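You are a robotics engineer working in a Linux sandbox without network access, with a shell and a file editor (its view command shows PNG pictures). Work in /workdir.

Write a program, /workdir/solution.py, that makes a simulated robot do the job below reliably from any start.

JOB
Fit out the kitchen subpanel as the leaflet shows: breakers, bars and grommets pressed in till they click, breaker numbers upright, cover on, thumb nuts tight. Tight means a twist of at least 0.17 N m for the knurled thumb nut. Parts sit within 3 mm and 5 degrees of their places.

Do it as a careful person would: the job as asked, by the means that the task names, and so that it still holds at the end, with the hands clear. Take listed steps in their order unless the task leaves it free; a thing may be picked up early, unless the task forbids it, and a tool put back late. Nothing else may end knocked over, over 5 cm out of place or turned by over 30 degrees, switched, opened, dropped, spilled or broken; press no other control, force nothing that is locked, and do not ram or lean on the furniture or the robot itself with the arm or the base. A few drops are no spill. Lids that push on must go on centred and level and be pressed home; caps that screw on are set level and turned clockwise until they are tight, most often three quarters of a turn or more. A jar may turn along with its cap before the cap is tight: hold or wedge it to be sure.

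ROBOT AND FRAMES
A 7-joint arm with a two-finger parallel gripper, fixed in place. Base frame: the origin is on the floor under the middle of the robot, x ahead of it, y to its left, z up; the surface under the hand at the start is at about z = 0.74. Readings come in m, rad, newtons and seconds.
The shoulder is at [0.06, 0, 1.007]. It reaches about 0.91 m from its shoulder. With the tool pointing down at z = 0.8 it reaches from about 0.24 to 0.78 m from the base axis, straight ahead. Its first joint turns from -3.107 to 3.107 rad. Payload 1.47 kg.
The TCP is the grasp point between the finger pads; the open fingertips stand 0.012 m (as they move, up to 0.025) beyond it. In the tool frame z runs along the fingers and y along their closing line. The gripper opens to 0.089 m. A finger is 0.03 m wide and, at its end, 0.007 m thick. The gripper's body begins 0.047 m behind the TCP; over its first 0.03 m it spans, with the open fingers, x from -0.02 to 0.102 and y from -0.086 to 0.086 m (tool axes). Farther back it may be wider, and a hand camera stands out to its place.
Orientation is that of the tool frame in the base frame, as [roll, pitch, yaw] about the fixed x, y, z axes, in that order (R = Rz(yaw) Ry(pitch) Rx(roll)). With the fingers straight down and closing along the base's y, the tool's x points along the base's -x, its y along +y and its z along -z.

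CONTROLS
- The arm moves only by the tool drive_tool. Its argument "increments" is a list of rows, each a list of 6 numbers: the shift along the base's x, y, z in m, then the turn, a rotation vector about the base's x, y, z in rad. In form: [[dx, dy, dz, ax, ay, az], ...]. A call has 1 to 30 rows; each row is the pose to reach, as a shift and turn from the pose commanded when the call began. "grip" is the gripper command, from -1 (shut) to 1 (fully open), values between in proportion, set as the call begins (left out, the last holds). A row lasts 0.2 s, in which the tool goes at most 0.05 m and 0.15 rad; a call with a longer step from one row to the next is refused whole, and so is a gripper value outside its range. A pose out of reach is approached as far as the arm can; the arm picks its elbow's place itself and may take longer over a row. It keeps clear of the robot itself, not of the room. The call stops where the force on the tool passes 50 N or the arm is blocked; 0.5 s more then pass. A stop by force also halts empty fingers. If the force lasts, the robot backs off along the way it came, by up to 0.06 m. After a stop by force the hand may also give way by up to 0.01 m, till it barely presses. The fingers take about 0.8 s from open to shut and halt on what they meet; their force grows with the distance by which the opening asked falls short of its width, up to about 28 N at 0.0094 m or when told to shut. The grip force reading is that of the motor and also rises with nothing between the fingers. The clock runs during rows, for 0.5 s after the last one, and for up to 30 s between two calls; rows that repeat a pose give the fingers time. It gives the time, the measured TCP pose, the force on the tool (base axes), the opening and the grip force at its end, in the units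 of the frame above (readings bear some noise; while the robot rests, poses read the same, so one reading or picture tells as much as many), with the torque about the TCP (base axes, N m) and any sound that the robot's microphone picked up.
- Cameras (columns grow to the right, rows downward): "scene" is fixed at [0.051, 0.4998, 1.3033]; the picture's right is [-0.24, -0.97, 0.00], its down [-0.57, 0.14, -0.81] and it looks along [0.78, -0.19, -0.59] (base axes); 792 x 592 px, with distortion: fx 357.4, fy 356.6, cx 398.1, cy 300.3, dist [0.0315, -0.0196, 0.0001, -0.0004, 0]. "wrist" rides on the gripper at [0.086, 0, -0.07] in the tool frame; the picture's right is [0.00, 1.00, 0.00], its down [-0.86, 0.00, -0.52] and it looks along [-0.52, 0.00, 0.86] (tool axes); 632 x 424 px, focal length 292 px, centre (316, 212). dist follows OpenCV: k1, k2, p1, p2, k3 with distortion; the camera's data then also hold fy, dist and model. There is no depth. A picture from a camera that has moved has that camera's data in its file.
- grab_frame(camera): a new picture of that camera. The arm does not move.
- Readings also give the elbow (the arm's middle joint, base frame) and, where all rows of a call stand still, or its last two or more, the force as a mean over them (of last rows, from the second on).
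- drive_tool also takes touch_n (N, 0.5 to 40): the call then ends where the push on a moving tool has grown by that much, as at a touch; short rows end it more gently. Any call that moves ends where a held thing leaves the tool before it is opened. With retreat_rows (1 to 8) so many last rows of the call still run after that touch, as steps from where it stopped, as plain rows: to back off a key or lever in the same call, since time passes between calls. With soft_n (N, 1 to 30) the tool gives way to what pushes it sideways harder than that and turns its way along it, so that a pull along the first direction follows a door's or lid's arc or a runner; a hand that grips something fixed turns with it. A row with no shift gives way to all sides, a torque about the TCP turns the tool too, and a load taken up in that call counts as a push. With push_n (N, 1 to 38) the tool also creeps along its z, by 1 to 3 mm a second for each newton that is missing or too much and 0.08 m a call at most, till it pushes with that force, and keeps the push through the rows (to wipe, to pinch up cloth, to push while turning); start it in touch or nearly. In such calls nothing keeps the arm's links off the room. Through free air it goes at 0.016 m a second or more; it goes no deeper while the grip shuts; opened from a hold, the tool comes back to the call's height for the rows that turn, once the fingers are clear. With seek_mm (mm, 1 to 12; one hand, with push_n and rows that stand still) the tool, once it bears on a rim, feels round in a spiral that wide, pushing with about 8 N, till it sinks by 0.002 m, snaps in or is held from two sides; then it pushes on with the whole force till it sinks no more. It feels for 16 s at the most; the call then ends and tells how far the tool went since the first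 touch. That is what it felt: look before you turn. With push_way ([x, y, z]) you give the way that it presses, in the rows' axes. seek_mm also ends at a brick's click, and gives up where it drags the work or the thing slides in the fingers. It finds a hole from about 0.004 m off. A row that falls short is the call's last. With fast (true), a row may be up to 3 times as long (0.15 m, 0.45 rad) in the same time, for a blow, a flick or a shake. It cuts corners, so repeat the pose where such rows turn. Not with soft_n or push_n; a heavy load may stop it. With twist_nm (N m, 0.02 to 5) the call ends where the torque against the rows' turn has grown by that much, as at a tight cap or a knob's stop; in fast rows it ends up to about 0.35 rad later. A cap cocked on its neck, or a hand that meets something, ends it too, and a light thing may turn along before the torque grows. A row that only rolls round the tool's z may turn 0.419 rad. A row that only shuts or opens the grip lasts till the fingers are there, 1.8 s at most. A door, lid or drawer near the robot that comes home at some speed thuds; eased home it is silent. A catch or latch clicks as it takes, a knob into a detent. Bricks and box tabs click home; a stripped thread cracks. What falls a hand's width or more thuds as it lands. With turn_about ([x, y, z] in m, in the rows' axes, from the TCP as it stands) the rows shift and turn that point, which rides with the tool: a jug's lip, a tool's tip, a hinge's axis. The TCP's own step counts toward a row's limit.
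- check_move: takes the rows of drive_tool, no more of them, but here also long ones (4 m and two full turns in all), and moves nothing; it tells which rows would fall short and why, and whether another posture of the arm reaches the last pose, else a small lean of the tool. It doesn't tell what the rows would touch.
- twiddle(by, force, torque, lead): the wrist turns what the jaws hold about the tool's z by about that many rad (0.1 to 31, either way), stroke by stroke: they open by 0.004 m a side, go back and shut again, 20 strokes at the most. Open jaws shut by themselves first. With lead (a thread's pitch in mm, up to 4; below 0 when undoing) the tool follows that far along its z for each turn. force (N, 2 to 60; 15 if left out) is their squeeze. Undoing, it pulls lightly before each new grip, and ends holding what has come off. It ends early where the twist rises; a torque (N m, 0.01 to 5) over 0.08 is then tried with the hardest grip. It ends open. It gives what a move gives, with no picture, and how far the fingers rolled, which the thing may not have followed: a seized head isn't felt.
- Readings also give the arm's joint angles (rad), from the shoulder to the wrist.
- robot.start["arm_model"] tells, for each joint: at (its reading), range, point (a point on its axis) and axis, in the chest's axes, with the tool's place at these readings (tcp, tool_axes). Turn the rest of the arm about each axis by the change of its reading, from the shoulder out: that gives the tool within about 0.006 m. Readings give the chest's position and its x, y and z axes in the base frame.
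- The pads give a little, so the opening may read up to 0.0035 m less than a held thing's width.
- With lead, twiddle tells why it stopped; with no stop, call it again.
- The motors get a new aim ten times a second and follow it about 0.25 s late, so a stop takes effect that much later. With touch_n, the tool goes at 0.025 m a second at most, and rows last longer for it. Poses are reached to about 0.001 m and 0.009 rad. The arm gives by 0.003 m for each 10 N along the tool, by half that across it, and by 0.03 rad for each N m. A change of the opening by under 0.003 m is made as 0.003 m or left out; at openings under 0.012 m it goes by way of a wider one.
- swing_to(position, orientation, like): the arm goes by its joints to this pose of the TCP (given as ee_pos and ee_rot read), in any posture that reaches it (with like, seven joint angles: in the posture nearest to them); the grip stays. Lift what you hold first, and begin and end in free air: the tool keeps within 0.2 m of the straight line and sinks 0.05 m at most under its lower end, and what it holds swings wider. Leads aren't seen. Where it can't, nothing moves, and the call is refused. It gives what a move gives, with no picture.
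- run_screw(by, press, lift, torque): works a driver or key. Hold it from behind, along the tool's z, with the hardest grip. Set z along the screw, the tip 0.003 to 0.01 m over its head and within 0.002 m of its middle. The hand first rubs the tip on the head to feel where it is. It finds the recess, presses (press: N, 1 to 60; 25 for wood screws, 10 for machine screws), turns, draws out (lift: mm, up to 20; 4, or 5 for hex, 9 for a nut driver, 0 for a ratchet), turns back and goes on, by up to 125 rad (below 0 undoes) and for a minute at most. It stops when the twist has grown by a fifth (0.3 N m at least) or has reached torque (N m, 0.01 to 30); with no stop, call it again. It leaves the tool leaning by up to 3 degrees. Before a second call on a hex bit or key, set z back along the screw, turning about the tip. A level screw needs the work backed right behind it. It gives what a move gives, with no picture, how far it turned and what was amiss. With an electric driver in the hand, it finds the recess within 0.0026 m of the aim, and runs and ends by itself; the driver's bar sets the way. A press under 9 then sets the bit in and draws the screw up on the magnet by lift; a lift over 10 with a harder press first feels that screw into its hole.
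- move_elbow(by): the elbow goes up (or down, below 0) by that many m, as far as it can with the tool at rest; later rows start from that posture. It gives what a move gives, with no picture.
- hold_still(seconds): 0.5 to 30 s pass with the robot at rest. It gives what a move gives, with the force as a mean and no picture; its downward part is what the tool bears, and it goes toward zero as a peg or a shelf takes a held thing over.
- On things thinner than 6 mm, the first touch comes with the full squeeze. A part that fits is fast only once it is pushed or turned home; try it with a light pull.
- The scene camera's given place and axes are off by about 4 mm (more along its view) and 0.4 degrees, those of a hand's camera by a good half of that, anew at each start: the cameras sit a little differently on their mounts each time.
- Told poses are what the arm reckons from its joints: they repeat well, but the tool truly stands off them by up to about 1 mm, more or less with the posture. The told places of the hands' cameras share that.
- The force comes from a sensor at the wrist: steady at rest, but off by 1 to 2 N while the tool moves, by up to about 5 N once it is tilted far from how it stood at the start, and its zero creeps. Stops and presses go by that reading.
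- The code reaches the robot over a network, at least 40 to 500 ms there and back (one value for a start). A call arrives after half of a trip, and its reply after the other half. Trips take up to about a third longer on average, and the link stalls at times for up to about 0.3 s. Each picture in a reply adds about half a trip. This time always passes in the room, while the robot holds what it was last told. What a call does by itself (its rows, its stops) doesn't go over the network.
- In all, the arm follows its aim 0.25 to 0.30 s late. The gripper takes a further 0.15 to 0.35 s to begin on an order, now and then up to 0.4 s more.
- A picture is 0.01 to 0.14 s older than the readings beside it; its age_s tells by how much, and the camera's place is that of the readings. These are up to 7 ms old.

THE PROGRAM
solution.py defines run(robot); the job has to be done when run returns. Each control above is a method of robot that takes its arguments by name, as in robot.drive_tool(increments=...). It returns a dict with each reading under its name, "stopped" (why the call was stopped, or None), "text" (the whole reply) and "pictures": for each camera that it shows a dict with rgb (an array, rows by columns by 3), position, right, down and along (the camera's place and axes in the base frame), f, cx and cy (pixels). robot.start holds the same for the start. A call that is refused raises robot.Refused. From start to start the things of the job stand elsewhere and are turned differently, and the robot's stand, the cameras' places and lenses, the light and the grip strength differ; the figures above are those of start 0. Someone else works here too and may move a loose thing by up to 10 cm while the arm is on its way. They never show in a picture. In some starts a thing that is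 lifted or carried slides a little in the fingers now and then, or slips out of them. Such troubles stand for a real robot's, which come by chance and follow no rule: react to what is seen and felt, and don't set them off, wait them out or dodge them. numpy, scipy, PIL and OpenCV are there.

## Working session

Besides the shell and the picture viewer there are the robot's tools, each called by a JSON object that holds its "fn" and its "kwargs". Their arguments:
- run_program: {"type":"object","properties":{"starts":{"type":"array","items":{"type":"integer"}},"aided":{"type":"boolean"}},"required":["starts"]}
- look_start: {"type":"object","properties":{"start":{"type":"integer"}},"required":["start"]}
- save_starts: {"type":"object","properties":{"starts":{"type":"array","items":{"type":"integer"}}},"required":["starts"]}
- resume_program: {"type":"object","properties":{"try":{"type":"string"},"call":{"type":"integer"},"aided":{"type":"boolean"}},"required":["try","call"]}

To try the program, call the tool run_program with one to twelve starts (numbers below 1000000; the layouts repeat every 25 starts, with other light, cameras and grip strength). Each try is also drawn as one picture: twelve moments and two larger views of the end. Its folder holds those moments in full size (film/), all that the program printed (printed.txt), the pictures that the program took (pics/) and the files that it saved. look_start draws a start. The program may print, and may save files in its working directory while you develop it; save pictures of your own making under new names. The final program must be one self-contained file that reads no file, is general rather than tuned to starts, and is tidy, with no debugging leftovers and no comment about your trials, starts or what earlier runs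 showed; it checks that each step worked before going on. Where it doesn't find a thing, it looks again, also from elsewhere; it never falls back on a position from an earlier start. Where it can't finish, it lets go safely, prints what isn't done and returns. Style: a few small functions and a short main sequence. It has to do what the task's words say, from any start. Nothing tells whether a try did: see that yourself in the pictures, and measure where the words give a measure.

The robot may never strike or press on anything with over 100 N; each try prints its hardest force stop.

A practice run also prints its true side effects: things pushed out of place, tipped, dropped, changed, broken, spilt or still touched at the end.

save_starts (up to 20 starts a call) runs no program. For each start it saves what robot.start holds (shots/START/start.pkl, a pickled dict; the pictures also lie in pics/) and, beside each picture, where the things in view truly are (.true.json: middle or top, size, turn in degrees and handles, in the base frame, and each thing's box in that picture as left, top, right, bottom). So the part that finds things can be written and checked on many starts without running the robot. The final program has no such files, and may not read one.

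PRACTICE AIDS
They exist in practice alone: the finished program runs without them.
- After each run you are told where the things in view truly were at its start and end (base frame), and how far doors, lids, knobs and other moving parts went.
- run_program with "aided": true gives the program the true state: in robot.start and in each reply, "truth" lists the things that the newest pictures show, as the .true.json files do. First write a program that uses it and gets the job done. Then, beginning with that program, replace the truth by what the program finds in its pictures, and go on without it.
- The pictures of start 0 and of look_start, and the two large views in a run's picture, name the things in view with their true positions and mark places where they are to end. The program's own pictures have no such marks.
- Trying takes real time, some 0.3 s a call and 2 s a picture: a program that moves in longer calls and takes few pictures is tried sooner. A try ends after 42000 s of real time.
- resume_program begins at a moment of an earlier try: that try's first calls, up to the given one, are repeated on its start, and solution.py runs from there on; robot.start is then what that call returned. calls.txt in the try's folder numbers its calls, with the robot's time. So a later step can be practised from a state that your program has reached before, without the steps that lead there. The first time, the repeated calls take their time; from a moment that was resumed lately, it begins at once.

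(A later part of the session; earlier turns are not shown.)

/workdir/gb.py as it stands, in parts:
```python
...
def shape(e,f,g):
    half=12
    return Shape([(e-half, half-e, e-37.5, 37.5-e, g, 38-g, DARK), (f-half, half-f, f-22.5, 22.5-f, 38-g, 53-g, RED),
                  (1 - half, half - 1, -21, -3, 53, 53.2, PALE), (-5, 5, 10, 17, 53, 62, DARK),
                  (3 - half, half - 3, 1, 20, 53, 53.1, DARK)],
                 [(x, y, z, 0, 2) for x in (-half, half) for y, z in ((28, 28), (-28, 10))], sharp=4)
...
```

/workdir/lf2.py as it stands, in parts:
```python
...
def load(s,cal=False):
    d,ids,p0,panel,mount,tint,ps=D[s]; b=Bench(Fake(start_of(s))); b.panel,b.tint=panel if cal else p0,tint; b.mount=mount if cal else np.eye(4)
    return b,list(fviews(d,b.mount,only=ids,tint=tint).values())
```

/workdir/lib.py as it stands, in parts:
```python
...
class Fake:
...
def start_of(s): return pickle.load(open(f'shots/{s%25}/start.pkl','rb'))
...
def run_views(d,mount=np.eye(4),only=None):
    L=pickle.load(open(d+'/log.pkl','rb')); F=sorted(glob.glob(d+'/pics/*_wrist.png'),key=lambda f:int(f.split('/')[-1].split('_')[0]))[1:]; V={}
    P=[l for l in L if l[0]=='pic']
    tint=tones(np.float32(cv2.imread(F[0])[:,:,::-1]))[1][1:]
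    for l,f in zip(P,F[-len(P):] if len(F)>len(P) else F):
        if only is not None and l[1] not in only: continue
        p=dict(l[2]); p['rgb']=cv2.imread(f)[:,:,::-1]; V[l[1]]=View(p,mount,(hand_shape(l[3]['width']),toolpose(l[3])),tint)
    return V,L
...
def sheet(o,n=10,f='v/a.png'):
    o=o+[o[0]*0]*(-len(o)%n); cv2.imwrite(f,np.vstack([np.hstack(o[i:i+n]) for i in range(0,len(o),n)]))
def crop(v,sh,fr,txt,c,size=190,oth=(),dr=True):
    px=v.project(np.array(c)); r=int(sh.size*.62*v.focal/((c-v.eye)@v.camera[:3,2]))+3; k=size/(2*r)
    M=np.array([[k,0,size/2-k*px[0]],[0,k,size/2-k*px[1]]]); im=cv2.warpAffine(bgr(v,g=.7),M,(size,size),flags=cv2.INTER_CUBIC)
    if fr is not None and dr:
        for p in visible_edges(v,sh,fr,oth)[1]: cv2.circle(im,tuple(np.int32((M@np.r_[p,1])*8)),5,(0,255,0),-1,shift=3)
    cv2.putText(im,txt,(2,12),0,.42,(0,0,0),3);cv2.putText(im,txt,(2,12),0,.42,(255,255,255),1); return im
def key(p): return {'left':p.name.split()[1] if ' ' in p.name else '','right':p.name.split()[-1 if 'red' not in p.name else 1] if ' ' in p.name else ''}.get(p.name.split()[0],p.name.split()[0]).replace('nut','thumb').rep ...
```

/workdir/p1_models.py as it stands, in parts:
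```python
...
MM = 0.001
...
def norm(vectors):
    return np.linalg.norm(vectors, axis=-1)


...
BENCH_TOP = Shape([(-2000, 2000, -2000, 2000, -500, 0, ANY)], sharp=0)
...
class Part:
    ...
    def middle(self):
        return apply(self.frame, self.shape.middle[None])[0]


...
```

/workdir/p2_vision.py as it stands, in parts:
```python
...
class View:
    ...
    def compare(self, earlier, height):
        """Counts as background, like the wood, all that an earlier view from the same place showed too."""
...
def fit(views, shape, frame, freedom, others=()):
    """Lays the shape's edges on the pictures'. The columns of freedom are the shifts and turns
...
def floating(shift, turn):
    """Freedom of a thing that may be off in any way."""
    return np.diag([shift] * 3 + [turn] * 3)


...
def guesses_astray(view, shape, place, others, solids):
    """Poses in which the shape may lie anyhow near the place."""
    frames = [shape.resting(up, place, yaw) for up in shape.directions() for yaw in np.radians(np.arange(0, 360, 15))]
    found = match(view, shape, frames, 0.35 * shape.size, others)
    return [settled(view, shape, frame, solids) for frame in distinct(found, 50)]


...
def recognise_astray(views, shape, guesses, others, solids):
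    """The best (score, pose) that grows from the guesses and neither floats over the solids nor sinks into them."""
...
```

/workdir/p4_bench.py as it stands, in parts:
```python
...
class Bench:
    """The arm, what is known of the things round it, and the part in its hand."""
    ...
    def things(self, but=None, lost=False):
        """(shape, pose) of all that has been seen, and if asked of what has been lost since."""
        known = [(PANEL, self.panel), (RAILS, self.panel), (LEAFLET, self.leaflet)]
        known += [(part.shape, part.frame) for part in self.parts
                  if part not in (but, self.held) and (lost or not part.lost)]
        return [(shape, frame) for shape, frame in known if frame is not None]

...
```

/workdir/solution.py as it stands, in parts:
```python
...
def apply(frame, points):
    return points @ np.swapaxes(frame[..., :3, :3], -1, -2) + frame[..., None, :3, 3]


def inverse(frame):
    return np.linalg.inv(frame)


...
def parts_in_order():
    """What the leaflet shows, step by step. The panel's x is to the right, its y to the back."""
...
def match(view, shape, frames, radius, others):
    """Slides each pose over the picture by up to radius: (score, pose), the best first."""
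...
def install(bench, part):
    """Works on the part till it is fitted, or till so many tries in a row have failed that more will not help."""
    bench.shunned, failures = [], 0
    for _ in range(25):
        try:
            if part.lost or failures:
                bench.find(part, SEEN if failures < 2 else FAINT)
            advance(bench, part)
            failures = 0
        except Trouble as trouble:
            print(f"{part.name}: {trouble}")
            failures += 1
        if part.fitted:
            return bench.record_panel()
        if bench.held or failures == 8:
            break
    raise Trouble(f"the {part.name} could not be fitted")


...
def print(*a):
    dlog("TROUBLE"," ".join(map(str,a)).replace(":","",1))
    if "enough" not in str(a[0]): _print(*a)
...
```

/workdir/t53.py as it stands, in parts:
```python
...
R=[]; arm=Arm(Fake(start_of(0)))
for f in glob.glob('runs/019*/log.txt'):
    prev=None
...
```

```bash
cd /workdir && cp old/final_d.py solution.py; grep -n "passed its limit" runs/030_*/log.txt | cut -c1-330; cat > ev.py <<'E'
# events of a dev run for one part, with truth in the panel frame: ev.py RUN name
from lib import *
import re
d=glob.glob('runs/'+sys.argv[1])[0]; name=sys.argv[2]; P={p.name:p for p in parts_in_order()}; p=P[name]
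L=pickle.load(open(d+'/log.pkl','rb')); panel=[l for l in L if l[0]=='state'][0][1]; PIC={l[1]:l for l in L if l[0]=='pic'}; n=0; on=False; last=None
def tr(n):
    return sorted(((apply(inverse(panel),np.array([t['centre']]))[0]*1e3).round().astype(int).tolist(),t.get('tilt')) for t in PIC[n][4] or [] if key(p) in t['name'] and 'leaflet' not in t['name'])
seen=set()
for l in open(d+'/log.txt'):
    m=re.match(r'(\d+) ',l)
    if m: n=int(m.group(1))
    if l.startswith(('MOVE '+name,'DROP '+name)): on=True
    if not on: continue
    if m and l.split()[1]=='pic':
        new=[t for t in tr(n) if str(t) not in seen]; seen|={str(t) for t in new}
        if new: print(n,'   TRUTH',new)
    if re.match(r'MOVE|DROP|TROUBLE|PUSH|   (left|seated|down|gauge|\[(search_astray|recognise_astray|sight|plan_fish|search_seat))',l) or (name in l and 'search' in l and 'None' not in l) or 'limit' in l or 'thud' in l:
        print(n,re.sub(r'np\.float64|np\.True_|np\.False_| [\d.]+s\]','',l.rstrip()).replace(', ',',')[:150])
    if 'could not be fitted' in l and name in l or l.startswith('   seated'): break
E
python3 ev.py 030_start308 "white bar"
```

```text
runs/030_start302/log.txt:822:556 drive_tool {'increments': ([0.0, 0.0, 0.0, 0.0, 0.0, 0.0], 1), 'grip': -1.0} t 1256.5 [0.4512, 0.2532, 0.8022] F [0.1, -0.6, 1.3] M [0.07, -0.02, -0.01] w 0.0 22.4  stopped in row 1: the force on the tool passed its limit at 50 N (the readings are from after the stop); the commanded pose is now 
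runs/030_start302/log.txt:952:639 drive_tool {'increments': ([0.0, 0.0, 0.0, 0.0, 0.0, 0.0], 1), 'grip': -1.0} t 1627.7 [0.4702, 0.3827, 0.8077] F [-0.9, -1.6, 2.5] M [0.12, 0.02, 0.0] w 0.0288 27.6  stopped in row 1: the force on the tool passed its limit at 50 N (the readings are from after the stop); the commanded pose is now
runs/030_start308/log.txt:1416:935 drive_tool {'increments': ([0.0, 0.0, 0.0, 0.0, 0.0, 0.0], 1), 'grip': -1.0} t 3070.7 [0.3811, 0.2025, 0.8049] F [1.2, -0.5, -0.3] M [0.1, 0.19, 0.05] w 0.0004 0.0  stopped in row 1: the force on the tool passed its limit at 50 N (the readings are from after the stop); the commanded pose is now
268 MOVE white bar 30 1.2 False tilt 0
269    left 0.6
275    TRUTH [([420, 190, 86], 90)]
275    gauge [ 1.5  0.1  1.1 -0.5  7.5 -0.4]
276    left 10.1
276    down [ 0.3 -0.5  0.1  0.1 -1.2 -5.4]
283    TRUTH [([420, 190, 7], 90)]
283    [sight ('white bar',([411.6,202.6,7.0],[89.8,60.2,89.8]))
283 MOVE white bar 70 2.3 False tilt 55
284    left -0.4
293    TRUTH [([420, 130, 95], 0)]
293    gauge [ 1.9 -0.3 -0.3 -0.6 79.7  1.2]
294    left 10.1
294    down [ 0.5  0.3  0.1 -2.   1.6 -2.5]
301    TRUTH [([421, 129, 15], 0)]
301    [sight ('white bar',([419.3,129.0,-0.1],[30.1,-0.1,-0.1]))
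301 MOVE white bar 14 0.5 True tilt 0
302    left 0.5
305 TROUBLE white bar it slipped out of the fingers
308    TRUTH [([436, 104, 7], 90)]
310    [search_seat (False,False)
312    [search ('white bar',([421.1,110.4,7.3],[89.9,23.8,89.9]))
315    [sight ('white bar',([421.5,110.2,7.0],[89.9,23.6,89.9]))
315 MOVE white bar 70 0.9 False tilt 0
316    left 0.2
319 319 swing_to {'like': [-0.49,0.47,0.0,1.78,-0.0,0.89,2.13]} t 669.8 [0.559,-0.2695,0.8462] F [1.1,-0.4,0.2] M [0.07,0.17,0.0] w 0.0519 1.8 1.51 the he
321 TROUBLE white bar it slipped out of the fingers
324    TRUTH [([530, 197, 7], 90)]
326    [search_seat (False,False)
334    [recognise_astray 0.31
341    [recognise_astray 0.27
349    [recognise_astray 0.26
357    [recognise_astray 0.20
366    [recognise_astray 0.20
374    [recognise_astray 0.25
381    [recognise_astray 0.22
393    [recognise_astray 0.24
393 TROUBLE white bar it was not found
400    [search_seat (False,False)
411    [recognise_astray 0.15
417    [search ('white bar',([336.5,6.5,30.4],[0.3,0.1,179.9]))
421    [recognise_astray 0.40
421    [search_astray ('white bar',False,False,([336.5,6.5,30.4],[0.3,0.1,179.9]))
424    [sight ('white bar',([334.1,9.5,30.4],[0.1,0.1,179.9]))
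424 MOVE white bar 70 3.1 False tilt 0
425    left -0.4
427 TROUBLE white bar the grip missed
434    [search_seat (False,False)
442    [recognise_astray 0.16
452    [recognise_astray 0.26
460    [recognise_astray 0.24
468    [recognise_astray 0.11
474    [recognise_astray 0.22
484    [recognise_astray 0.16
494    [recognise_astray 0.27
494 TROUBLE white bar it was not found
501    [search_seat (False,False)
511    [recognise_astray 0.29
522    [recognise_astray 0.29
529    [recognise_astray 0.47
529    [search_astray ('white bar',False,,([360.3,35.3,23.2],[-0.6,82.8,-2.5]))
532    [sight ('white bar',([359.6,37.8,21.4],[-1.7,84.4,-4.2]))
535    [sight ('white bar',([359.3,37.9,21.1],[-3.4,85.8,-5.6]))
535 MOVE white bar 30 2.9 False tilt 13 astray
536    left -0.3
538 TROUBLE white bar the grip missed
538 TROUBLE white bar enough
538 TROUBLE white bar enough
538 TROUBLE the white bar could not be fitted
```

```bash
cd /workdir && for a in "308 right" "302 right" "303 right" "311 left"; do set -- $a; echo "== $a"; python3 ev.py 030_start$1 "$2 grommet" | grep -v "recognise_astray 0.[0-3]\|search_seat (False\|enough" | head -40; done
```

```text
== 308 right
818 MOVE right grommet 28 2.1 False tilt -15
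819    left -0.2
828    TRUTH [([-58, -46, 29], 65), ([320, 150, 88], 90)]
828    gauge [ 0.3 -0.8 -0.3 -0.7 -5.   1.7]
829    left 10.0
829    down [-0.1  0.4  0.   1.9  2.5 -3.2]
836    TRUTH [([321, 150, 8], 90)]
836    [sight ('right grommet',([307.2,156.9,8.4],[89.9,30.0,89.9]))
836 MOVE right grommet 30 1.6 False tilt -35
837    left -0.2
844    TRUTH [([260, 130, 95], 0)]
844    gauge [ 1.9 -0.1 -1.1  0.1  2.7  0. ]
845    left 10.2
845    down [0.4 0.5 0.2 2.5 1.2 1.3]
852    TRUTH [([260, 130, 14], 0)]
852    [sight ('right grommet',([258.9,130.2,0.1],[-59.9,-0.1,-0.1]))
852 MOVE right grommet 16 0.4 True tilt 0
853    left -0.7
857 857 swing_to {'like': [0.1,-0.09,-0.04,2.35,0.01,0.88,0.58]} t 2731.2 [0.4772,0.0276,0.8987] F [0.7,-0.7,-0.8] M [0.12,0.14,-0.02] w 0.0 23.2 0.16 the
858 TROUBLE right grommet it slipped out of the fingers
861    TRUTH [([456, 154, 8], 90)]
873    [recognise_astray 0.41
873    [search_astray ('right grommet',True,,([-72.9,-25.2,39.7],[-176.7,-2.0,96.8]))
873    [plan_fishing ('FISH',0.0015,(32,(11.0)))
876    [sight ('right grommet',([-72.3,-23.4,39.0],[-177.5,-3.7,97.2]))
876    [plan_fishing ('FISH',0.0015,None)
876    [plan_fishing ('FISH',0.0005,(33,(13.7)))
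879    [sight ('right grommet',([-71.3,-22.3,38.9],[179.8,-2.0,97.0]))
879    [plan_fishing ('FISH',0.0015,None)
879    [plan_fishing ('FISH',0.0005,(32,(13.2)))
882    [sight ('right grommet',([-69.8,-21.4,38.0],[178.4,-1.4,97.2]))
882    [plan_fishing ('FISH',0.0015,(33,(14.5)))
882 MOVE right grommet 33 14.5 False tilt -3 astray
883    left -0.4
885 TROUBLE right grommet the grip missed
888    TRUTH [([-63, -47, 29], 65)]
898    [recognise_astray 0.43
898    [search_astray ('right grommet',True,,([-51.3,-54.5,30.4],[-61.0,2.1,-86.7]))
901    [sight ('right grommet',([-52.0,-54.2,30.0],[-60.5,2.2,-86.9]))
901 MOVE right grommet 28 4.9 False tilt 13 astray
== 302 right
704 MOVE right grommet 30 1.4 False tilt 15
705    left 0.3
712    TRUTH [([-84, -27, 32], 90), ([179, 149, 85], 94)]
712    gauge [ 2.2 -0.1  1.2  0.1  9.7 -0.3]
713    left 12.2
713    down [ 0.4 -0.1  2.2  1.5 -0.9  3.5]
720    TRUTH [([181, 151, 7], 90)]
720    [sight ('right grommet',([169.0,143.0,8.2],[89.9,-30.0,90.1]))
720 MOVE right grommet 30 1.6 False tilt 55
721    left -0.6
726 TROUBLE right grommet it slipped out of the fingers
729    TRUTH [([141, -37, 23], 90)]
737    [recognise_astray 0.61
737    [search_astray ('right grommet',False,,([127.9,-39.4,23.7],[90.9,-7.9,89.6]))
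740    [sight ('right grommet',([127.8,-39.6,24.0],[90.3,-8.4,90.9]))
740 MOVE right grommet 30 2.5 False tilt 1 astray
741    left -0.6
748    TRUTH [([239, 129, 88], 89)]
748    gauge [-0.  -0.   0.2  0.4  3.3 -0.4]
749    left 9.6
749    down [-0.8  0.7 -0.4  3.5  0.6  1. ]
756    TRUTH [([239, 129, 7], 90)]
793 TROUBLE right grommet it was not found
830 TROUBLE right grommet it was not found
865    [recognise_astray 0.41
865    [search_astray ('right grommet',False,,([249.6,109.5,20.9],[-94.0,-59.1,-84.3]))
868 TROUBLE right grommet it is not where it was
911 TROUBLE right grommet it was not found
911 TROUBLE the right grommet could not be fitted
== 303 right
614 MOVE right grommet 30 1.7 False tilt -35
615    left -0.1
622    TRUTH [([-240, 89, 15], 90), ([279, 150, 96], 2)]
622    gauge [ 4.3 -0.  -2.2  0.1 36.7 -0.3]
623    left 12.9
623    down [ 0.5  0.2  2.9 -1.7  0.6  2. ]
630    TRUTH [([280, 151, 14], 0)]
630    [sight ('right grommet',([280.7,151.5,0.1],[-104.9,-0.0,-0.0]))
630 MOVE right grommet 16 0.4 True tilt 0
631    left 0.0
634 634 swing_to {'like': [0.67,0.38,0.01,1.78,-0.0,0.99,-0.3]} t 1815.9 [0.5032,0.3534,0.8864] F [-0.9,0.8,-0.5] M [-0.08,-0.13,0.0] w 0.0 22.6 0.03 the 
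635 TROUBLE right grommet it slipped out of the fingers
638    TRUTH [([242, 128, 8], 90)]
659    [search ('right grommet',([-248.5,80.2,14.9],[179.9,-46.8,90.0]))
663    [sight ('right grommet',([-249.3,80.3,14.7],[179.9,-45.7,90.0]))
663 MOVE right grommet 16 1.9 False tilt -35
664    left 0.1
672    TRUTH [([-241, 90, 93], 0)]
672    gauge [-0.1  0.   3.6 -0.2 78.5  0.7]
673    left 9.6
673    down [ 0.3  0.2 -0.4  2.7  3.5  0.2]
680    TRUTH [([-242, 89, 14], 0)]
680    [sight ('right grommet',([-240.3,89.8,0.1],[-134.7,-0.0,-0.0]))
680 MOVE right grommet 16 0.4 True tilt 0
681    left -0.7
690    TRUTH [([56, -89, 128], 0)]
690    gauge [-0.5  0.4  0.6  0.   0.9  3.3]
691    left 25.6
693    left 25.6
695    left 4.6
696    seated [-1.1  0.9 -0.1 -0.1 -1.5 -3.1]
== 311 left
714 MOVE left grommet 30 2.2 False tilt -27
715    left 0.5
717 TROUBLE left grommet the grip missed
722    TRUTH [([48, 142, 6], 90), ([295, 191, 6], 90)]
734    [recognise_astray 0.46
734    [search_astray ('left grommet',True,,([-30.3,-82.7,69.9],[0.5,-60.3,177.3]))
737    [sight ('left grommet',([-28.6,-83.1,70.5],[-1.1,-60.0,-179.9]))
737 MOVE left grommet 30 2.1 False tilt 0 astray
738    left 0.3
740 TROUBLE left grommet the grip missed
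757    [recognise_astray 0.51
757    [search_astray ('left grommet',True,,([-28.6,-87.7,58.6],[177.3,-75.0,4.8]))
760    [sight ('left grommet',([-28.9,-87.7,56.7],[176.7,-74.4,5.9]))
760 MOVE left grommet 30 2.5 False tilt 16 astray
761    left 0.6
763 TROUBLE left grommet the grip missed
780    [recognise_astray 0.46
780    [search_astray ('left grommet',True,,([-21.3,-68.6,78.0],[178.6,29.8,-165.1]))
783    [sight ('left grommet',([-20.2,-66.6,77.4],[178.0,28.8,-164.9]))
783 MOVE left grommet 16 2.7 False tilt 3 astray
784    left -0.1
786 TROUBLE left grommet the grip missed
805    [recognise_astray 0.48
805    [search_astray ('left grommet',True,,([-36.6,-76.4,45.6],[1.3,-23.0,176.4]))
805    [plan_fishing ('FISH',0.0015,(30,(5.7)))
808    [sight ('left grommet',([-36.7,-76.8,45.3],[1.0,-23.3,176.3]))
808    [plan_fishing ('FISH',0.0015,(30,(5.7)))
808 MOVE left grommet 30 5.7 False tilt 0 astray
809    left 6.2
811 TROUBLE left grommet something is in the way of the fingers
824    [recognise_astray 0.43
824    [search_astray ('left grommet',True,,([-12.6,-74.0,63.2],[-48.3,-0.3,-73.4]))
827 TROUBLE left grommet it is not where it was
827 TROUBLE the left grommet could not be fitted
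```

```bash
cd /workdir && for a in "300 left" "300 right" "305 left" "305 right" "306 left" "313 left" "303 left"; do set -- $a; echo "== $a"; python3 ev.py 030_start$1 "$2 grommet" | sed -n '/DROP/,$p' | grep -v "recognise_astray 0.[0-3]\|search_seat (False\|enough\|slipped" | head -26; done
```

```text
== 300 left
551 DROP left grommet box
556    TRUTH [([-16, -72, 29], 0)]
566    [recognise_astray 0.48
566    [search_astray ('left grommet',True,,([-10.7,-85.2,69.9],[-0.9,-53.5,-173.3]))
569    [sight ('left grommet',([-10.0,-84.7,69.2],[-0.4,-54.2,-173.9]))
569 MOVE left grommet 30 2.7 False tilt -6 astray
570    left 0.4
572 TROUBLE left grommet the grip missed
587    [recognise_astray 0.46
587    [search_astray ('left grommet',True,,([-15.5,-58.4,30.5],[13.1,82.2,9.7]))
587    [plan_fishing ('FISH',0.0015,None)
587    [plan_fishing ('FISH',0.0005,None)
587 TROUBLE left grommet there is no way to take it
600    [recognise_astray 0.44
600    [search_astray ('left grommet',True,,([4.3,-72.6,66.1],[-64.6,-0.5,-98.3]))
603    [sight ('left grommet',([4.1,-73.1,66.7],[-64.4,0.4,-97.8]))
603 MOVE left grommet 28 2.3 False tilt 4 astray
604    left -0.5
606 TROUBLE left grommet the grip missed
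623    [recognise_astray 0.42
623    [search_astray ('left grommet',True,,([6.5,-72.9,61.4],[-56.3,-2.8,-55.5]))
626    [sight ('left grommet',([6.3,-72.4,60.9],[-56.1,-2.5,-55.2]))
626 MOVE left grommet 30 2.6 False tilt 1 astray
627    left -0.5
629 TROUBLE left grommet the grip missed
648    [recognise_astray 0.44
== 300 right
702 DROP right grommet box
707    TRUTH [([33, -28, 29], 90)]
721    [recognise_astray 0.46
721    [search_astray ('right grommet',True,,([-10.1,-60.4,67.4],[-174.9,71.9,172.9]))
724    [sight ('right grommet',([-9.1,-60.7,67.7],[-174.8,72.6,173.5]))
724 MOVE right grommet 30 4.7 False tilt 34 astray
725    left 0.3
727 TROUBLE right grommet the grip missed
740    [recognise_astray 0.45
740    [search_astray ('right grommet',True,,([-17.0,-71.9,69.1],[83.6,-3.9,68.2]))
743    [sight ('right grommet',([-16.8,-71.4,68.8],[83.4,-4.1,68.6]))
743 MOVE right grommet 36 3.6 False tilt 7 astray
744    left -0.1
746 TROUBLE right grommet the grip missed
786 TROUBLE right grommet it was not found
803    [recognise_astray 0.45
803    [search_astray ('right grommet',True,,([6.9,-72.5,65.3],[-67.5,-0.1,-91.3]))
806    [sight ('right grommet',([7.5,-72.5,64.3],[-67.3,-0.6,-91.0]))
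806 MOVE right grommet 36 4.9 False tilt 34 astray
807    left -0.1
809 TROUBLE right grommet the grip missed
824    [recognise_astray 0.43
824    [search_astray ('right grommet',True,,([-1.7,-60.2,60.9],[-29.9,67.3,-30.3]))
827    [sight ('right grommet',([-3.1,-59.4,60.4],[-25.2,67.6,-25.6]))
830    [sight ('right grommet',([-4.2,-57.8,59.4],[-19.4,67.9,-19.7]))
833    [sight ('right grommet',([-5.0,-57.9,60.4],[-5.0,69.3,-4.5]))
== 305 left
549 DROP left grommet box
554    TRUTH [([-31, -26, 29], 0)]
568    [recognise_astray 0.46
568    [search_astray ('left grommet',True,,([-2.5,-42.9,35.1],[41.1,-87.2,158.9]))
568    [plan_fishing ('FISH',0.0015,None)
568    [plan_fishing ('FISH',0.0005,None)
571    [sight ('right nut',([-17.5,-123.1,0.5],[146.9,-0.2,0.1]))
571 MOVE right nut 27 2.0 False tilt 0
572    left 0.2
579    gauge [ 1.1 -0.2  0.1 -0.  -0.  -0. ]
580    left 10.4
580    down [ 0.1  0.5  0.4 -4.3  0.3 -1.5]
582    [plan_fishing ('FISH',0.0015,None)
582    [plan_fishing ('FISH',0.0005,None)
582 TROUBLE left grommet there is no way to take it
603    [recognise_astray 0.48
603    [search_astray ('left grommet',True,,([-36.4,-16.1,44.1],[-175.7,77.3,-155.6]))
603    [plan_fishing ('FISH',0.0015,(40,(13.6)))
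606    [sight ('left grommet',([-35.8,-15.3,43.3],[-169.1,77.3,-149.2]))
606    [plan_fishing ('FISH',0.0015,(40,(13.4)))
606 MOVE left grommet 40 13.4 False tilt 8 astray
607    left -0.5
609 TROUBLE left grommet the grip missed
612    TRUTH [([-40, -29, 30], 0)]
626    [recognise_astray 0.52
626    [search_astray ('left grommet',True,,([-35.8,-33.4,23.5],[-178.7,-5.1,-3.6]))
== 305 right
713 DROP right grommet box
718    TRUTH [([66, -29, 35], 76)]
732    [recognise_astray 0.44
732    [search_astray ('right grommet',True,,([16.6,-31.2,68.9],[-163.1,15.0,-104.9]))
735 TROUBLE right grommet it is not where it was
752    [recognise_astray 0.44
752    [search_astray ('right grommet',True,,([19.0,-29.2,60.9],[-145.1,3.9,-70.7]))
755    [sight ('right grommet',([18.4,-30.6,62.3],[-144.1,2.6,-72.4]))
758    [sight ('right grommet',([17.9,-29.9,61.4],[-145.1,2.2,-74.7]))
758 MOVE right grommet 28 2.9 False tilt -18 astray
759    left -0.1
761 TROUBLE right grommet the grip missed
778    [recognise_astray 0.44
778    [search_astray ('right grommet',True,,([4.5,-41.9,66.9],[-7.5,-70.2,-158.4]))
781    [sight ('right grommet',([3.9,-41.4,67.3],[-10.9,-69.0,-155.6]))
781 MOVE right grommet 30 2.6 False tilt -4 astray
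782    left 0.1
784 TROUBLE right grommet the grip missed
801    [recognise_astray 0.43
801    [search_astray ('right grommet',True,,([18.7,-31.7,61.3],[-131.2,-3.6,-78.8]))
804    [sight ('right grommet',([18.4,-29.3,60.8],[-130.8,0.0,-77.1]))
807    [sight ('right grommet',([17.5,-28.8,60.7],[-128.2,-0.1,-77.6]))
807 MOVE right grommet 28 2.9 False tilt 8 astray
808    left 0.0
810 TROUBLE right grommet the grip missed
827    [recognise_astray 0.44
== 306 left
465 DROP left grommet box
470    TRUTH [([-3, -72, 30], 32)]
484    [recognise_astray 0.48
484    [search_astray ('left grommet',True,,([-71.0,-64.1,30.8],[-179.5,-1.9,18.1]))
484    [plan_fishing ('FISH',0.0015,(16,(6.0)))
487    [sight ('left grommet',([-69.6,-62.6,30.5],[-176.5,0.1,18.1]))
487    [plan_fishing ('FISH',0.0015,(16,(6.0)))
487 MOVE left grommet 16 6.0 False tilt 0 astray
488    left 3.9
490 TROUBLE left grommet the grip missed
503    [recognise_astray 0.52
503    [search_astray ('left grommet',True,,([-13.1,-72.7,65.5],[67.1,-0.3,91.4]))
506    [sight ('left grommet',([-13.9,-73.7,66.3],[67.9,-0.9,91.3]))
509    [sight ('left grommet',([-14.0,-71.2,65.6],[66.5,0.3,90.6]))
509 MOVE left grommet 30 2.0 False tilt -1 astray
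510    left 0.2
512 TROUBLE left grommet the grip missed
531    [recognise_astray 0.51
531    [search_astray ('left grommet',True,,([-3.3,-57.9,34.3],[147.0,87.3,144.6]))
531    [plan_fishing ('FISH',0.0015,None)
531    [plan_fishing ('FISH',0.0005,None)
531 TROUBLE left grommet there is no way to take it
548    [recognise_astray 0.49
548    [search_astray ('left grommet',True,,([-3.5,-59.3,23.7],[1.1,55.7,2.3]))
548    [plan_fishing ('FISH',0.0015,None)
548    [plan_fishing ('FISH',0.0005,(30,(13.3)))
== 313 left
527 DROP left grommet box
532    TRUTH [([-15, -30, 29], 0)]
548    [recognise_astray 0.46
548    [search_astray ('left grommet',True,,([-71.5,-36.7,59.4],[167.2,1.2,93.1]))
551    [sight ('left grommet',([-71.5,-37.3,60.3],[164.7,1.5,93.9]))
551 MOVE left grommet 28 1.8 False tilt -15 astray
552    left -0.2
554 TROUBLE left grommet the grip missed
567    [recognise_astray 0.44
567    [search_astray ('left grommet',True,,([2.7,-27.9,52.4],[-76.5,0.4,-94.0]))
570    [sight ('left grommet',([2.7,-27.4,52.3],[-77.7,0.6,-94.0]))
570 MOVE left grommet 28 2.9 False tilt 12 astray
571    left -0.3
573 TROUBLE left grommet the grip missed
612 TROUBLE left grommet it was not found
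630    [recognise_astray 0.48
630    [search_astray ('left grommet',True,,([-14.9,-40.2,63.4],[51.1,-77.9,172.1]))
633 TROUBLE left grommet it is not where it was
652    [recognise_astray 0.45
652    [search_astray ('left grommet',True,,([-15.7,-40.4,64.0],[-19.0,-81.5,167.7]))
655 TROUBLE left grommet it is not where it was
655 TROUBLE the left grommet could not be fitted
== 303 left
503 DROP left grommet box
508    TRUTH [([-48, -31, 41], 74)]
520    [recognise_astray 0.46
520    [search_astray ('left grommet',True,,([17.5,-27.7,31.8],[-164.8,3.6,-76.7]))
520    [plan_fishing ('FISH',0.0015,(28,(12.0)))
525 TROUBLE left grommet it is not where it was
542    [recognise_astray 0.49
542    [search_astray ('left grommet',True,,([-58.6,-16.3,44.4],[-172.4,83.1,161.2]))
542    [plan_fishing ('FISH',0.0015,None)
542    [plan_fishing ('FISH',0.0005,None)
542 TROUBLE left grommet there is no way to take it
559    [recognise_astray 0.50
559    [search_astray ('left grommet',True,,([-57.7,-44.7,38.4],[156.0,-77.2,-3.8]))
559    [plan_fishing ('FISH',0.0015,None)
559    [plan_fishing ('FISH',0.0005,None)
559 TROUBLE left grommet there is no way to take it
576    [recognise_astray 0.51
576    [search_astray ('left grommet',True,,([-56.8,-16.1,44.1],[-141.4,74.1,-172.4]))
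576    [plan_fishing ('FISH',0.0015,None)
576    [plan_fishing ('FISH',0.0005,None)
576 TROUBLE left grommet there is no way to take it
595    [recognise_astray 0.51
595    [search_astray ('left grommet',True,,([-46.1,-16.6,44.7],[-89.1,73.6,-179.0]))
595    [plan_fishing ('FISH',0.0015,(16,(6.1)))
598    [sight ('left grommet',([-46.7,-17.1,44.9],[-93.0,73.3,176.4]))
598    [plan_fishing ('FISH',0.0015,(16,(5.9)))
```

```bash
cd /workdir && cat > dd.py <<'E'
# dataset of staged in-box drops of run 030 -> drops.pkl : (dir, part index, state, record pic, compare pic, other pics, truth centre, tilt)
from lib import *
import re
out=[]
for d in sorted(glob.glob('runs/030_*')):
    L=pickle.load(open(d+'/log.pkl','rb')); PIC={l[1]:l for l in L if l[0]=='pic'}; lines=open(d+'/log.txt').read().split('\n'); P=parts_in_order(); N=[p.name for p in P]
    panel=[l for l in L if l[0]=='state'][0][1]; n=0; fitted=[]; failed=[]
    for k,l in enumerate(lines):
        m=re.match(r'(\d+) ',l)
        if m: n=int(m.group(1))
        if 'could not be fitted' in l: failed.append(N.index(l.split('the ')[1].split(' could')[0]))
        if l.startswith('DROP'):
            i=N.index(' '.join(l.split()[1:3])); e=n
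            for x in lines[k+2:]:
                m=re.match(r'(\d+) ',x)
                if m: e=int(m.group(1))
                if x.startswith(('MOVE','PUSH','DROP')) or 'could not be' in x: break
            rec=[s for s in L if s[0]=='record' and s[5]<n][-1]; cmp_=[s for s in L if s[0]=='compare' and n<s[5]<=e]
            pics=[j for j in PIC if n<j<=e]; before={tuple(t['centre']) for j in PIC if j<n for t in PIC[j][4] or []}
            T=next((t for j in pics for t in PIC[j][4] or [] if key(P[i]) in t['name'] and 'leaflet' not in t['name'] and min(norm(np.array(t['centre'])-b) for b in before)>.004),None)
            out.append(dict(d=d,i=i,state=rec[1:5],rec=rec[5],cmp=cmp_[0][5] if cmp_ else None,pics=pics,T=T,failed=list(failed)))
            print(len(out)-1,d[-3:],N[i],'failed before',failed,out[-1]['cmp'],len(pics),T and ((apply(inverse(panel),np.array([T['centre']]))[0]*1e3).round().astype(int).tolist(),T['tilt']))
pickle.dump(out,open('drops.pkl','wb')); print(T)
E
cat > t65.py <<'E'
from lib import *
D=pickle.load(open('drops.pkl','rb')); o=[]; P=parts_in_order()
for k in map(int,sys.argv[1:]):
    c=D[k]; ids=c['pics'][:2]+([c['cmp']] if c['cmp'] else c['pics'][2:3]); V,_=run_views(c['d'],c['state'][1],ids)
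    for n in (ids+ids)[:3]: o.append(crop(V[n],P[5].shape,None,f'{k} {n}',np.array(c['T']['centre']),210))
sheet(o,9)
E
export OMP_NUM_THREADS=1 OPENBLAS_NUM_THREADS=1; python3 dd.py
```

```text
0 300 white bar failed before [] 377 10 ([34, -32, 25], 117)
1 300 left grommet failed before [] 562 7 ([-16, -72, 29], 0)
2 300 right grommet failed before [7] 717 9 ([33, -28, 29], 90)
3 301 white bar failed before [] 275 49 None
4 301 green bar failed before [5] 623 7 None
5 301 left grommet failed before [5, 6] 800 47 None
6 301 right grommet failed before [5, 6, 7] 1036 36 None
7 302 white bar failed before [] 331 9 ([-23, -47, 29], 90)
8 302 green bar failed before [] 480 37 ([28, -31, 26], 117)
9 302 left grommet failed before [6] 624 11 ([-84, -27, 32], 90)
10 303 white bar failed before [] 264 11 ([-58, -67, 47], 123)
11 303 green bar failed before [] 378 19 ([58, -33, 26], 117)
12 303 left grommet failed before [] 514 40 ([-48, -31, 41], 74)
13 305 white bar failed before [] None 4 ([-85, -149, 8], 90)
14 305 green bar failed before [] 364 7 ([37, -52, 29], 90)
15 305 left grommet failed before [] 564 9 ([-31, -26, 29], 0)
16 305 right grommet failed before [7] 728 19 ([66, -29, 35], 76)
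17 306 white bar failed before [] 270 9 ([-50, -67, 25], 112)
18 306 green bar failed before [] 357 7 ([67, -53, 32], 81)
19 306 left grommet failed before [] 480 9 ([-3, -72, 30], 32)
20 306 right grommet failed before [] 653 9 ([48, -29, 29], 90)
21 308 left grommet failed before [5] 711 10 ([-49, -35, 29], 118)
22 309 white bar failed before [] 315 126 ([3, -33, 24], 78)
23 309 green bar failed before [5] 691 7 ([56, -50, 28], 90)
24 309 left grommet failed before [5, 6] 1048 10 ([-65, -68, 33], 159)
25 309 right grommet failed before [5, 6] 1199 7 ([48, -33, 27], 90)
26 310 white bar failed before [] 303 9 ([-12, -74, 30], 41)
27 310 green bar failed before [] 427 7 ([54, -52, 32], 96)
28 310 left grommet failed before [] 539 9 ([-43, -29, 29], 90)
29 310 right grommet failed before [7] 739 45 ([55, -34, 52], 39)
30 311 white bar failed before [] 268 106 ([-11, -73, 29], 0)
31 311 green bar failed before [5] 605 50 ([30, -28, 29], 0)
32 311 right grommet failed before [5, 6, 7] 892 11 ([18, -49, 35], 180)
33 312 white bar failed before [] 265 91 ([-69, -53, 38], 0)
34 312 green bar failed before [5] 554 50 ([6, -33, 27], 117)
35 312 left grommet failed before [5, 6] 721 55 ([-3, -73, 34], 166)
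36 312 right grommet failed before [5, 6, 7] 903 10 ([67, -29, 32], 140)
37 313 white bar failed before [] None 6 ([-53, -79, 51], 136)
38 313 green bar failed before [] 425 7 ([48, -36, 27], 63)
39 313 left grommet failed before [] 544 9 ([-15, -30, 29], 0)
40 313 right grommet failed before [7] 701 9 ([-73, -154, 8], 90)
{'name': 'cable grommet', 'centre': [0.47, -0.076, 0.748], 'size': [0.03, 0.017, 0.028], 'yaw': 135.0, 'tilt': 90, 'foot_top_z': [0.74, 0.757]}
```

```bash
cd /workdir && export OMP_NUM_THREADS=1 OPENBLAS_NUM_THREADS=1; python3 t65.py 8 11 22 30 31 33 34 1 2 9 12 15 19 20 21 28 39 16
```

```text
(no output)
```

View /workdir/v/a.png

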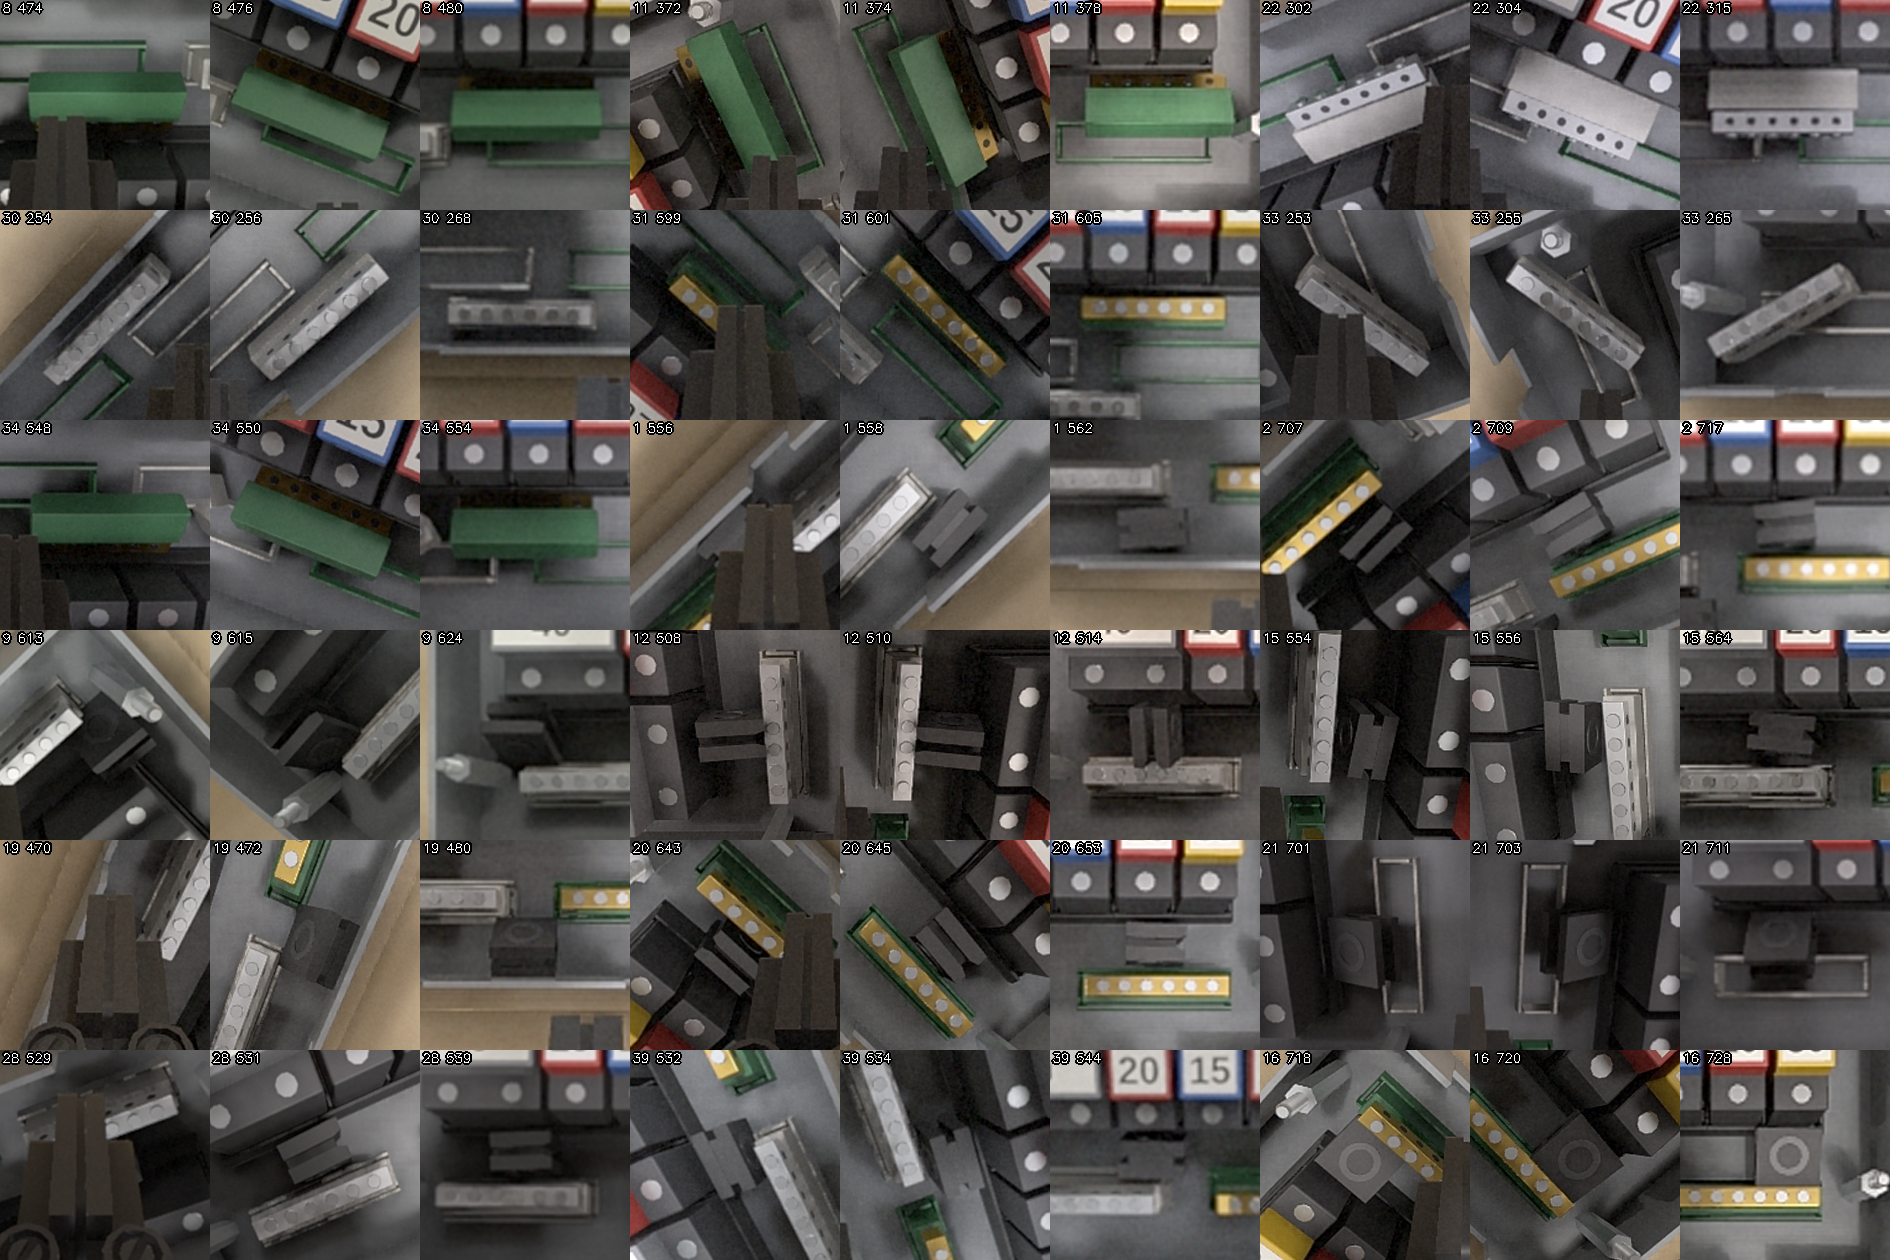

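```bash
cd /workdir && cat > dl.py <<'E'
from lib import *
D=pickle.load(open('drops.pkl','rb'))
def case(k):
    c=D[k]; s=int(c['d'][-3:]); b=Bench(Fake(start_of(s))); b.panel,b.mount,b.leaflet,fr=c['state']; i=c['i']
    for j,(q,f) in enumerate(zip(b.parts,fr)):
        q.frame=f; q.lost=f is None or j==i or j in c['failed']; q.fitted=j<i and j not in c['failed']
    ids=c['pics'][:2]; V,_=run_views(c['d'],b.mount,ids+[c['cmp'],c['rec']]); v=V[c['cmp']]; v.compare(V[c['rec']],b.panel[2,3]+.03)
    return b,b.parts[i],v,[V[n] for n in ids],c['T'],V[c['rec']]
def err(p,f,T):
    if f is None: return 'none'
    m=apply(f,p.shape.middle[None])[0]; return f"{norm(m-T['centre'])*1e3:.0f}mm/{abs(np.degrees(np.arccos(f[2,2]))-T['tilt']):.0f}d"
OK=[k for k,c in enumerate(D) if c['T'] and c['cmp'] and k!=40]
BARS=[k for k in OK if D[k]['i']<7]; GROM=[k for k in OK if D[k]['i']>=7]
E
cat > t66.py <<'E'
from dl import *
for k in BARS[int(sys.argv[1])::2]:
    b,p,v,close,T,_=case(k); sh=p.shape; others=b.things(p); solids=others+[(BENCH_TOP,b.panel)]
    seeds=b.seeds(p,[v])[:2]; txt=[]
    for place,_ in seeds[:1]:
        g=guesses_astray(v,sh,place,others,solids); s,f=recognise_astray([v],sh,g,others,solids)
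        s3,f3=recognise_astray([v]+close,sh,[f]+g,others,solids) if f is not None else (0,None)
        e=[(round(fit([w],sh,f3,floating(.3*MM,.005),others)[0],2),round(match(w,sh,[f3],0,others)[0][0],2)) for w in [v]+close] if f3 is not None else ''
        txt.append(f"seed {norm((place-T['centre'])[:2])*1e3:.0f} n{len(g)} 1v {s:.2f} {err(p,f,T)} 3v {s3:.2f} {err(p,f3,T)} {[tuple(map(float,x)) for x in e]}")
    print(k,p.name,D[k]['failed'],*txt,flush=True)
E
export OMP_NUM_THREADS=1 OPENBLAS_NUM_THREADS=1; time (python3 t66.py 0 > o1.txt 2>&1 & python3 t66.py 1 > o2.txt 2>&1; wait); sort -n o1.txt o2.txt
```

```text
0 white bar [] seed 18 n21 1v 0.61 1mm/2d 3v 0.56 1mm/1d [(0.76, 0.46), (0.64, 0.38), (0.67, 0.48)]
7 white bar [] seed 13 n24 1v 0.54 6mm/3d 3v 0.62 2mm/1d [(0.69, 0.41), (0.72, 0.59), (0.71, 0.67)]
8 green bar [] seed 10 n13 1v 0.39 30mm/18d 3v 0.42 8mm/53d [(0.52, 0.29), (0.62, 0.31), (0.52, 0.57)]
10 white bar [] seed 13 n45 1v 0.67 2mm/1d 3v 0.64 1mm/1d [(0.78, 0.56), (0.69, 0.5), (0.69, 0.55)]
11 green bar [] seed 11 n20 1v 0.41 15mm/6d 3v 0.34 11mm/5d [(0.61, 0.16), (0.46, 0.13), (0.45, 0.26)]
14 green bar [] seed 13 n15 1v 0.57 4mm/5d 3v 0.60 0mm/0d [(0.8, 0.33), (0.74, 0.51), (0.72, 0.54)]
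17 white bar [] seed 9 n27 1v 0.47 3mm/3d 3v 0.50 2mm/3d [(0.77, 0.18), (0.71, 0.45), (0.75, 0.23)]
18 green bar [] seed 22 n13 1v 0.61 3mm/7d 3v 0.60 1mm/2d [(0.8, 0.38), (0.76, 0.39), (0.78, 0.5)]
22 white bar [] seed 5 n36 1v 0.48 44mm/12d 3v 0.42 16mm/17d [(0.39, 0.39), (0.37, 0.52), (0.25, 0.61)]
23 green bar [5] seed 74 n13 1v 0.24 94mm/60d 3v 0.02 90mm/68d [(0.58, -0.09), (0.45, -0.56), (0.4, -0.61)]
26 white bar [] seed 17 n13 1v 0.43 14mm/4d 3v 0.36 10mm/4d [(0.6, 0.32), (0.47, 0.43), (0.28, 0.08)]
27 green bar [] seed 5 n9 1v 0.55 4mm/0d 3v 0.54 1mm/1d [(0.66, 0.39), (0.68, 0.36), (0.67, 0.48)]
30 white bar [] seed 20 n21 1v 0.28 6mm/18d 3v 0.33 8mm/13d [(0.5, 0.05), (0.56, 0.22), (0.5, 0.21)]
31 green bar [5] seed 77 n0 1v 0.00 none 3v 0.00 none []
33 white bar [] seed 29 n27 1v 0.28 26mm/42d 3v 0.35 1mm/1d [(0.63, -0.08), (0.68, 0.08), (0.58, 0.19)]
34 green bar [5] seed 15 n13 1v 0.35 26mm/24d 3v 0.41 3mm/1d [(0.55, 0.05), (0.54, 0.33), (0.6, 0.4)]
38 green bar [] seed 12 n13 1v 0.58 4mm/27d 3v 0.55 1mm/1d [(0.73, 0.39), (0.69, 0.29), (0.66, 0.53)]
real	2m11.985s
user	3m56.970s
sys	0m0.598s
```

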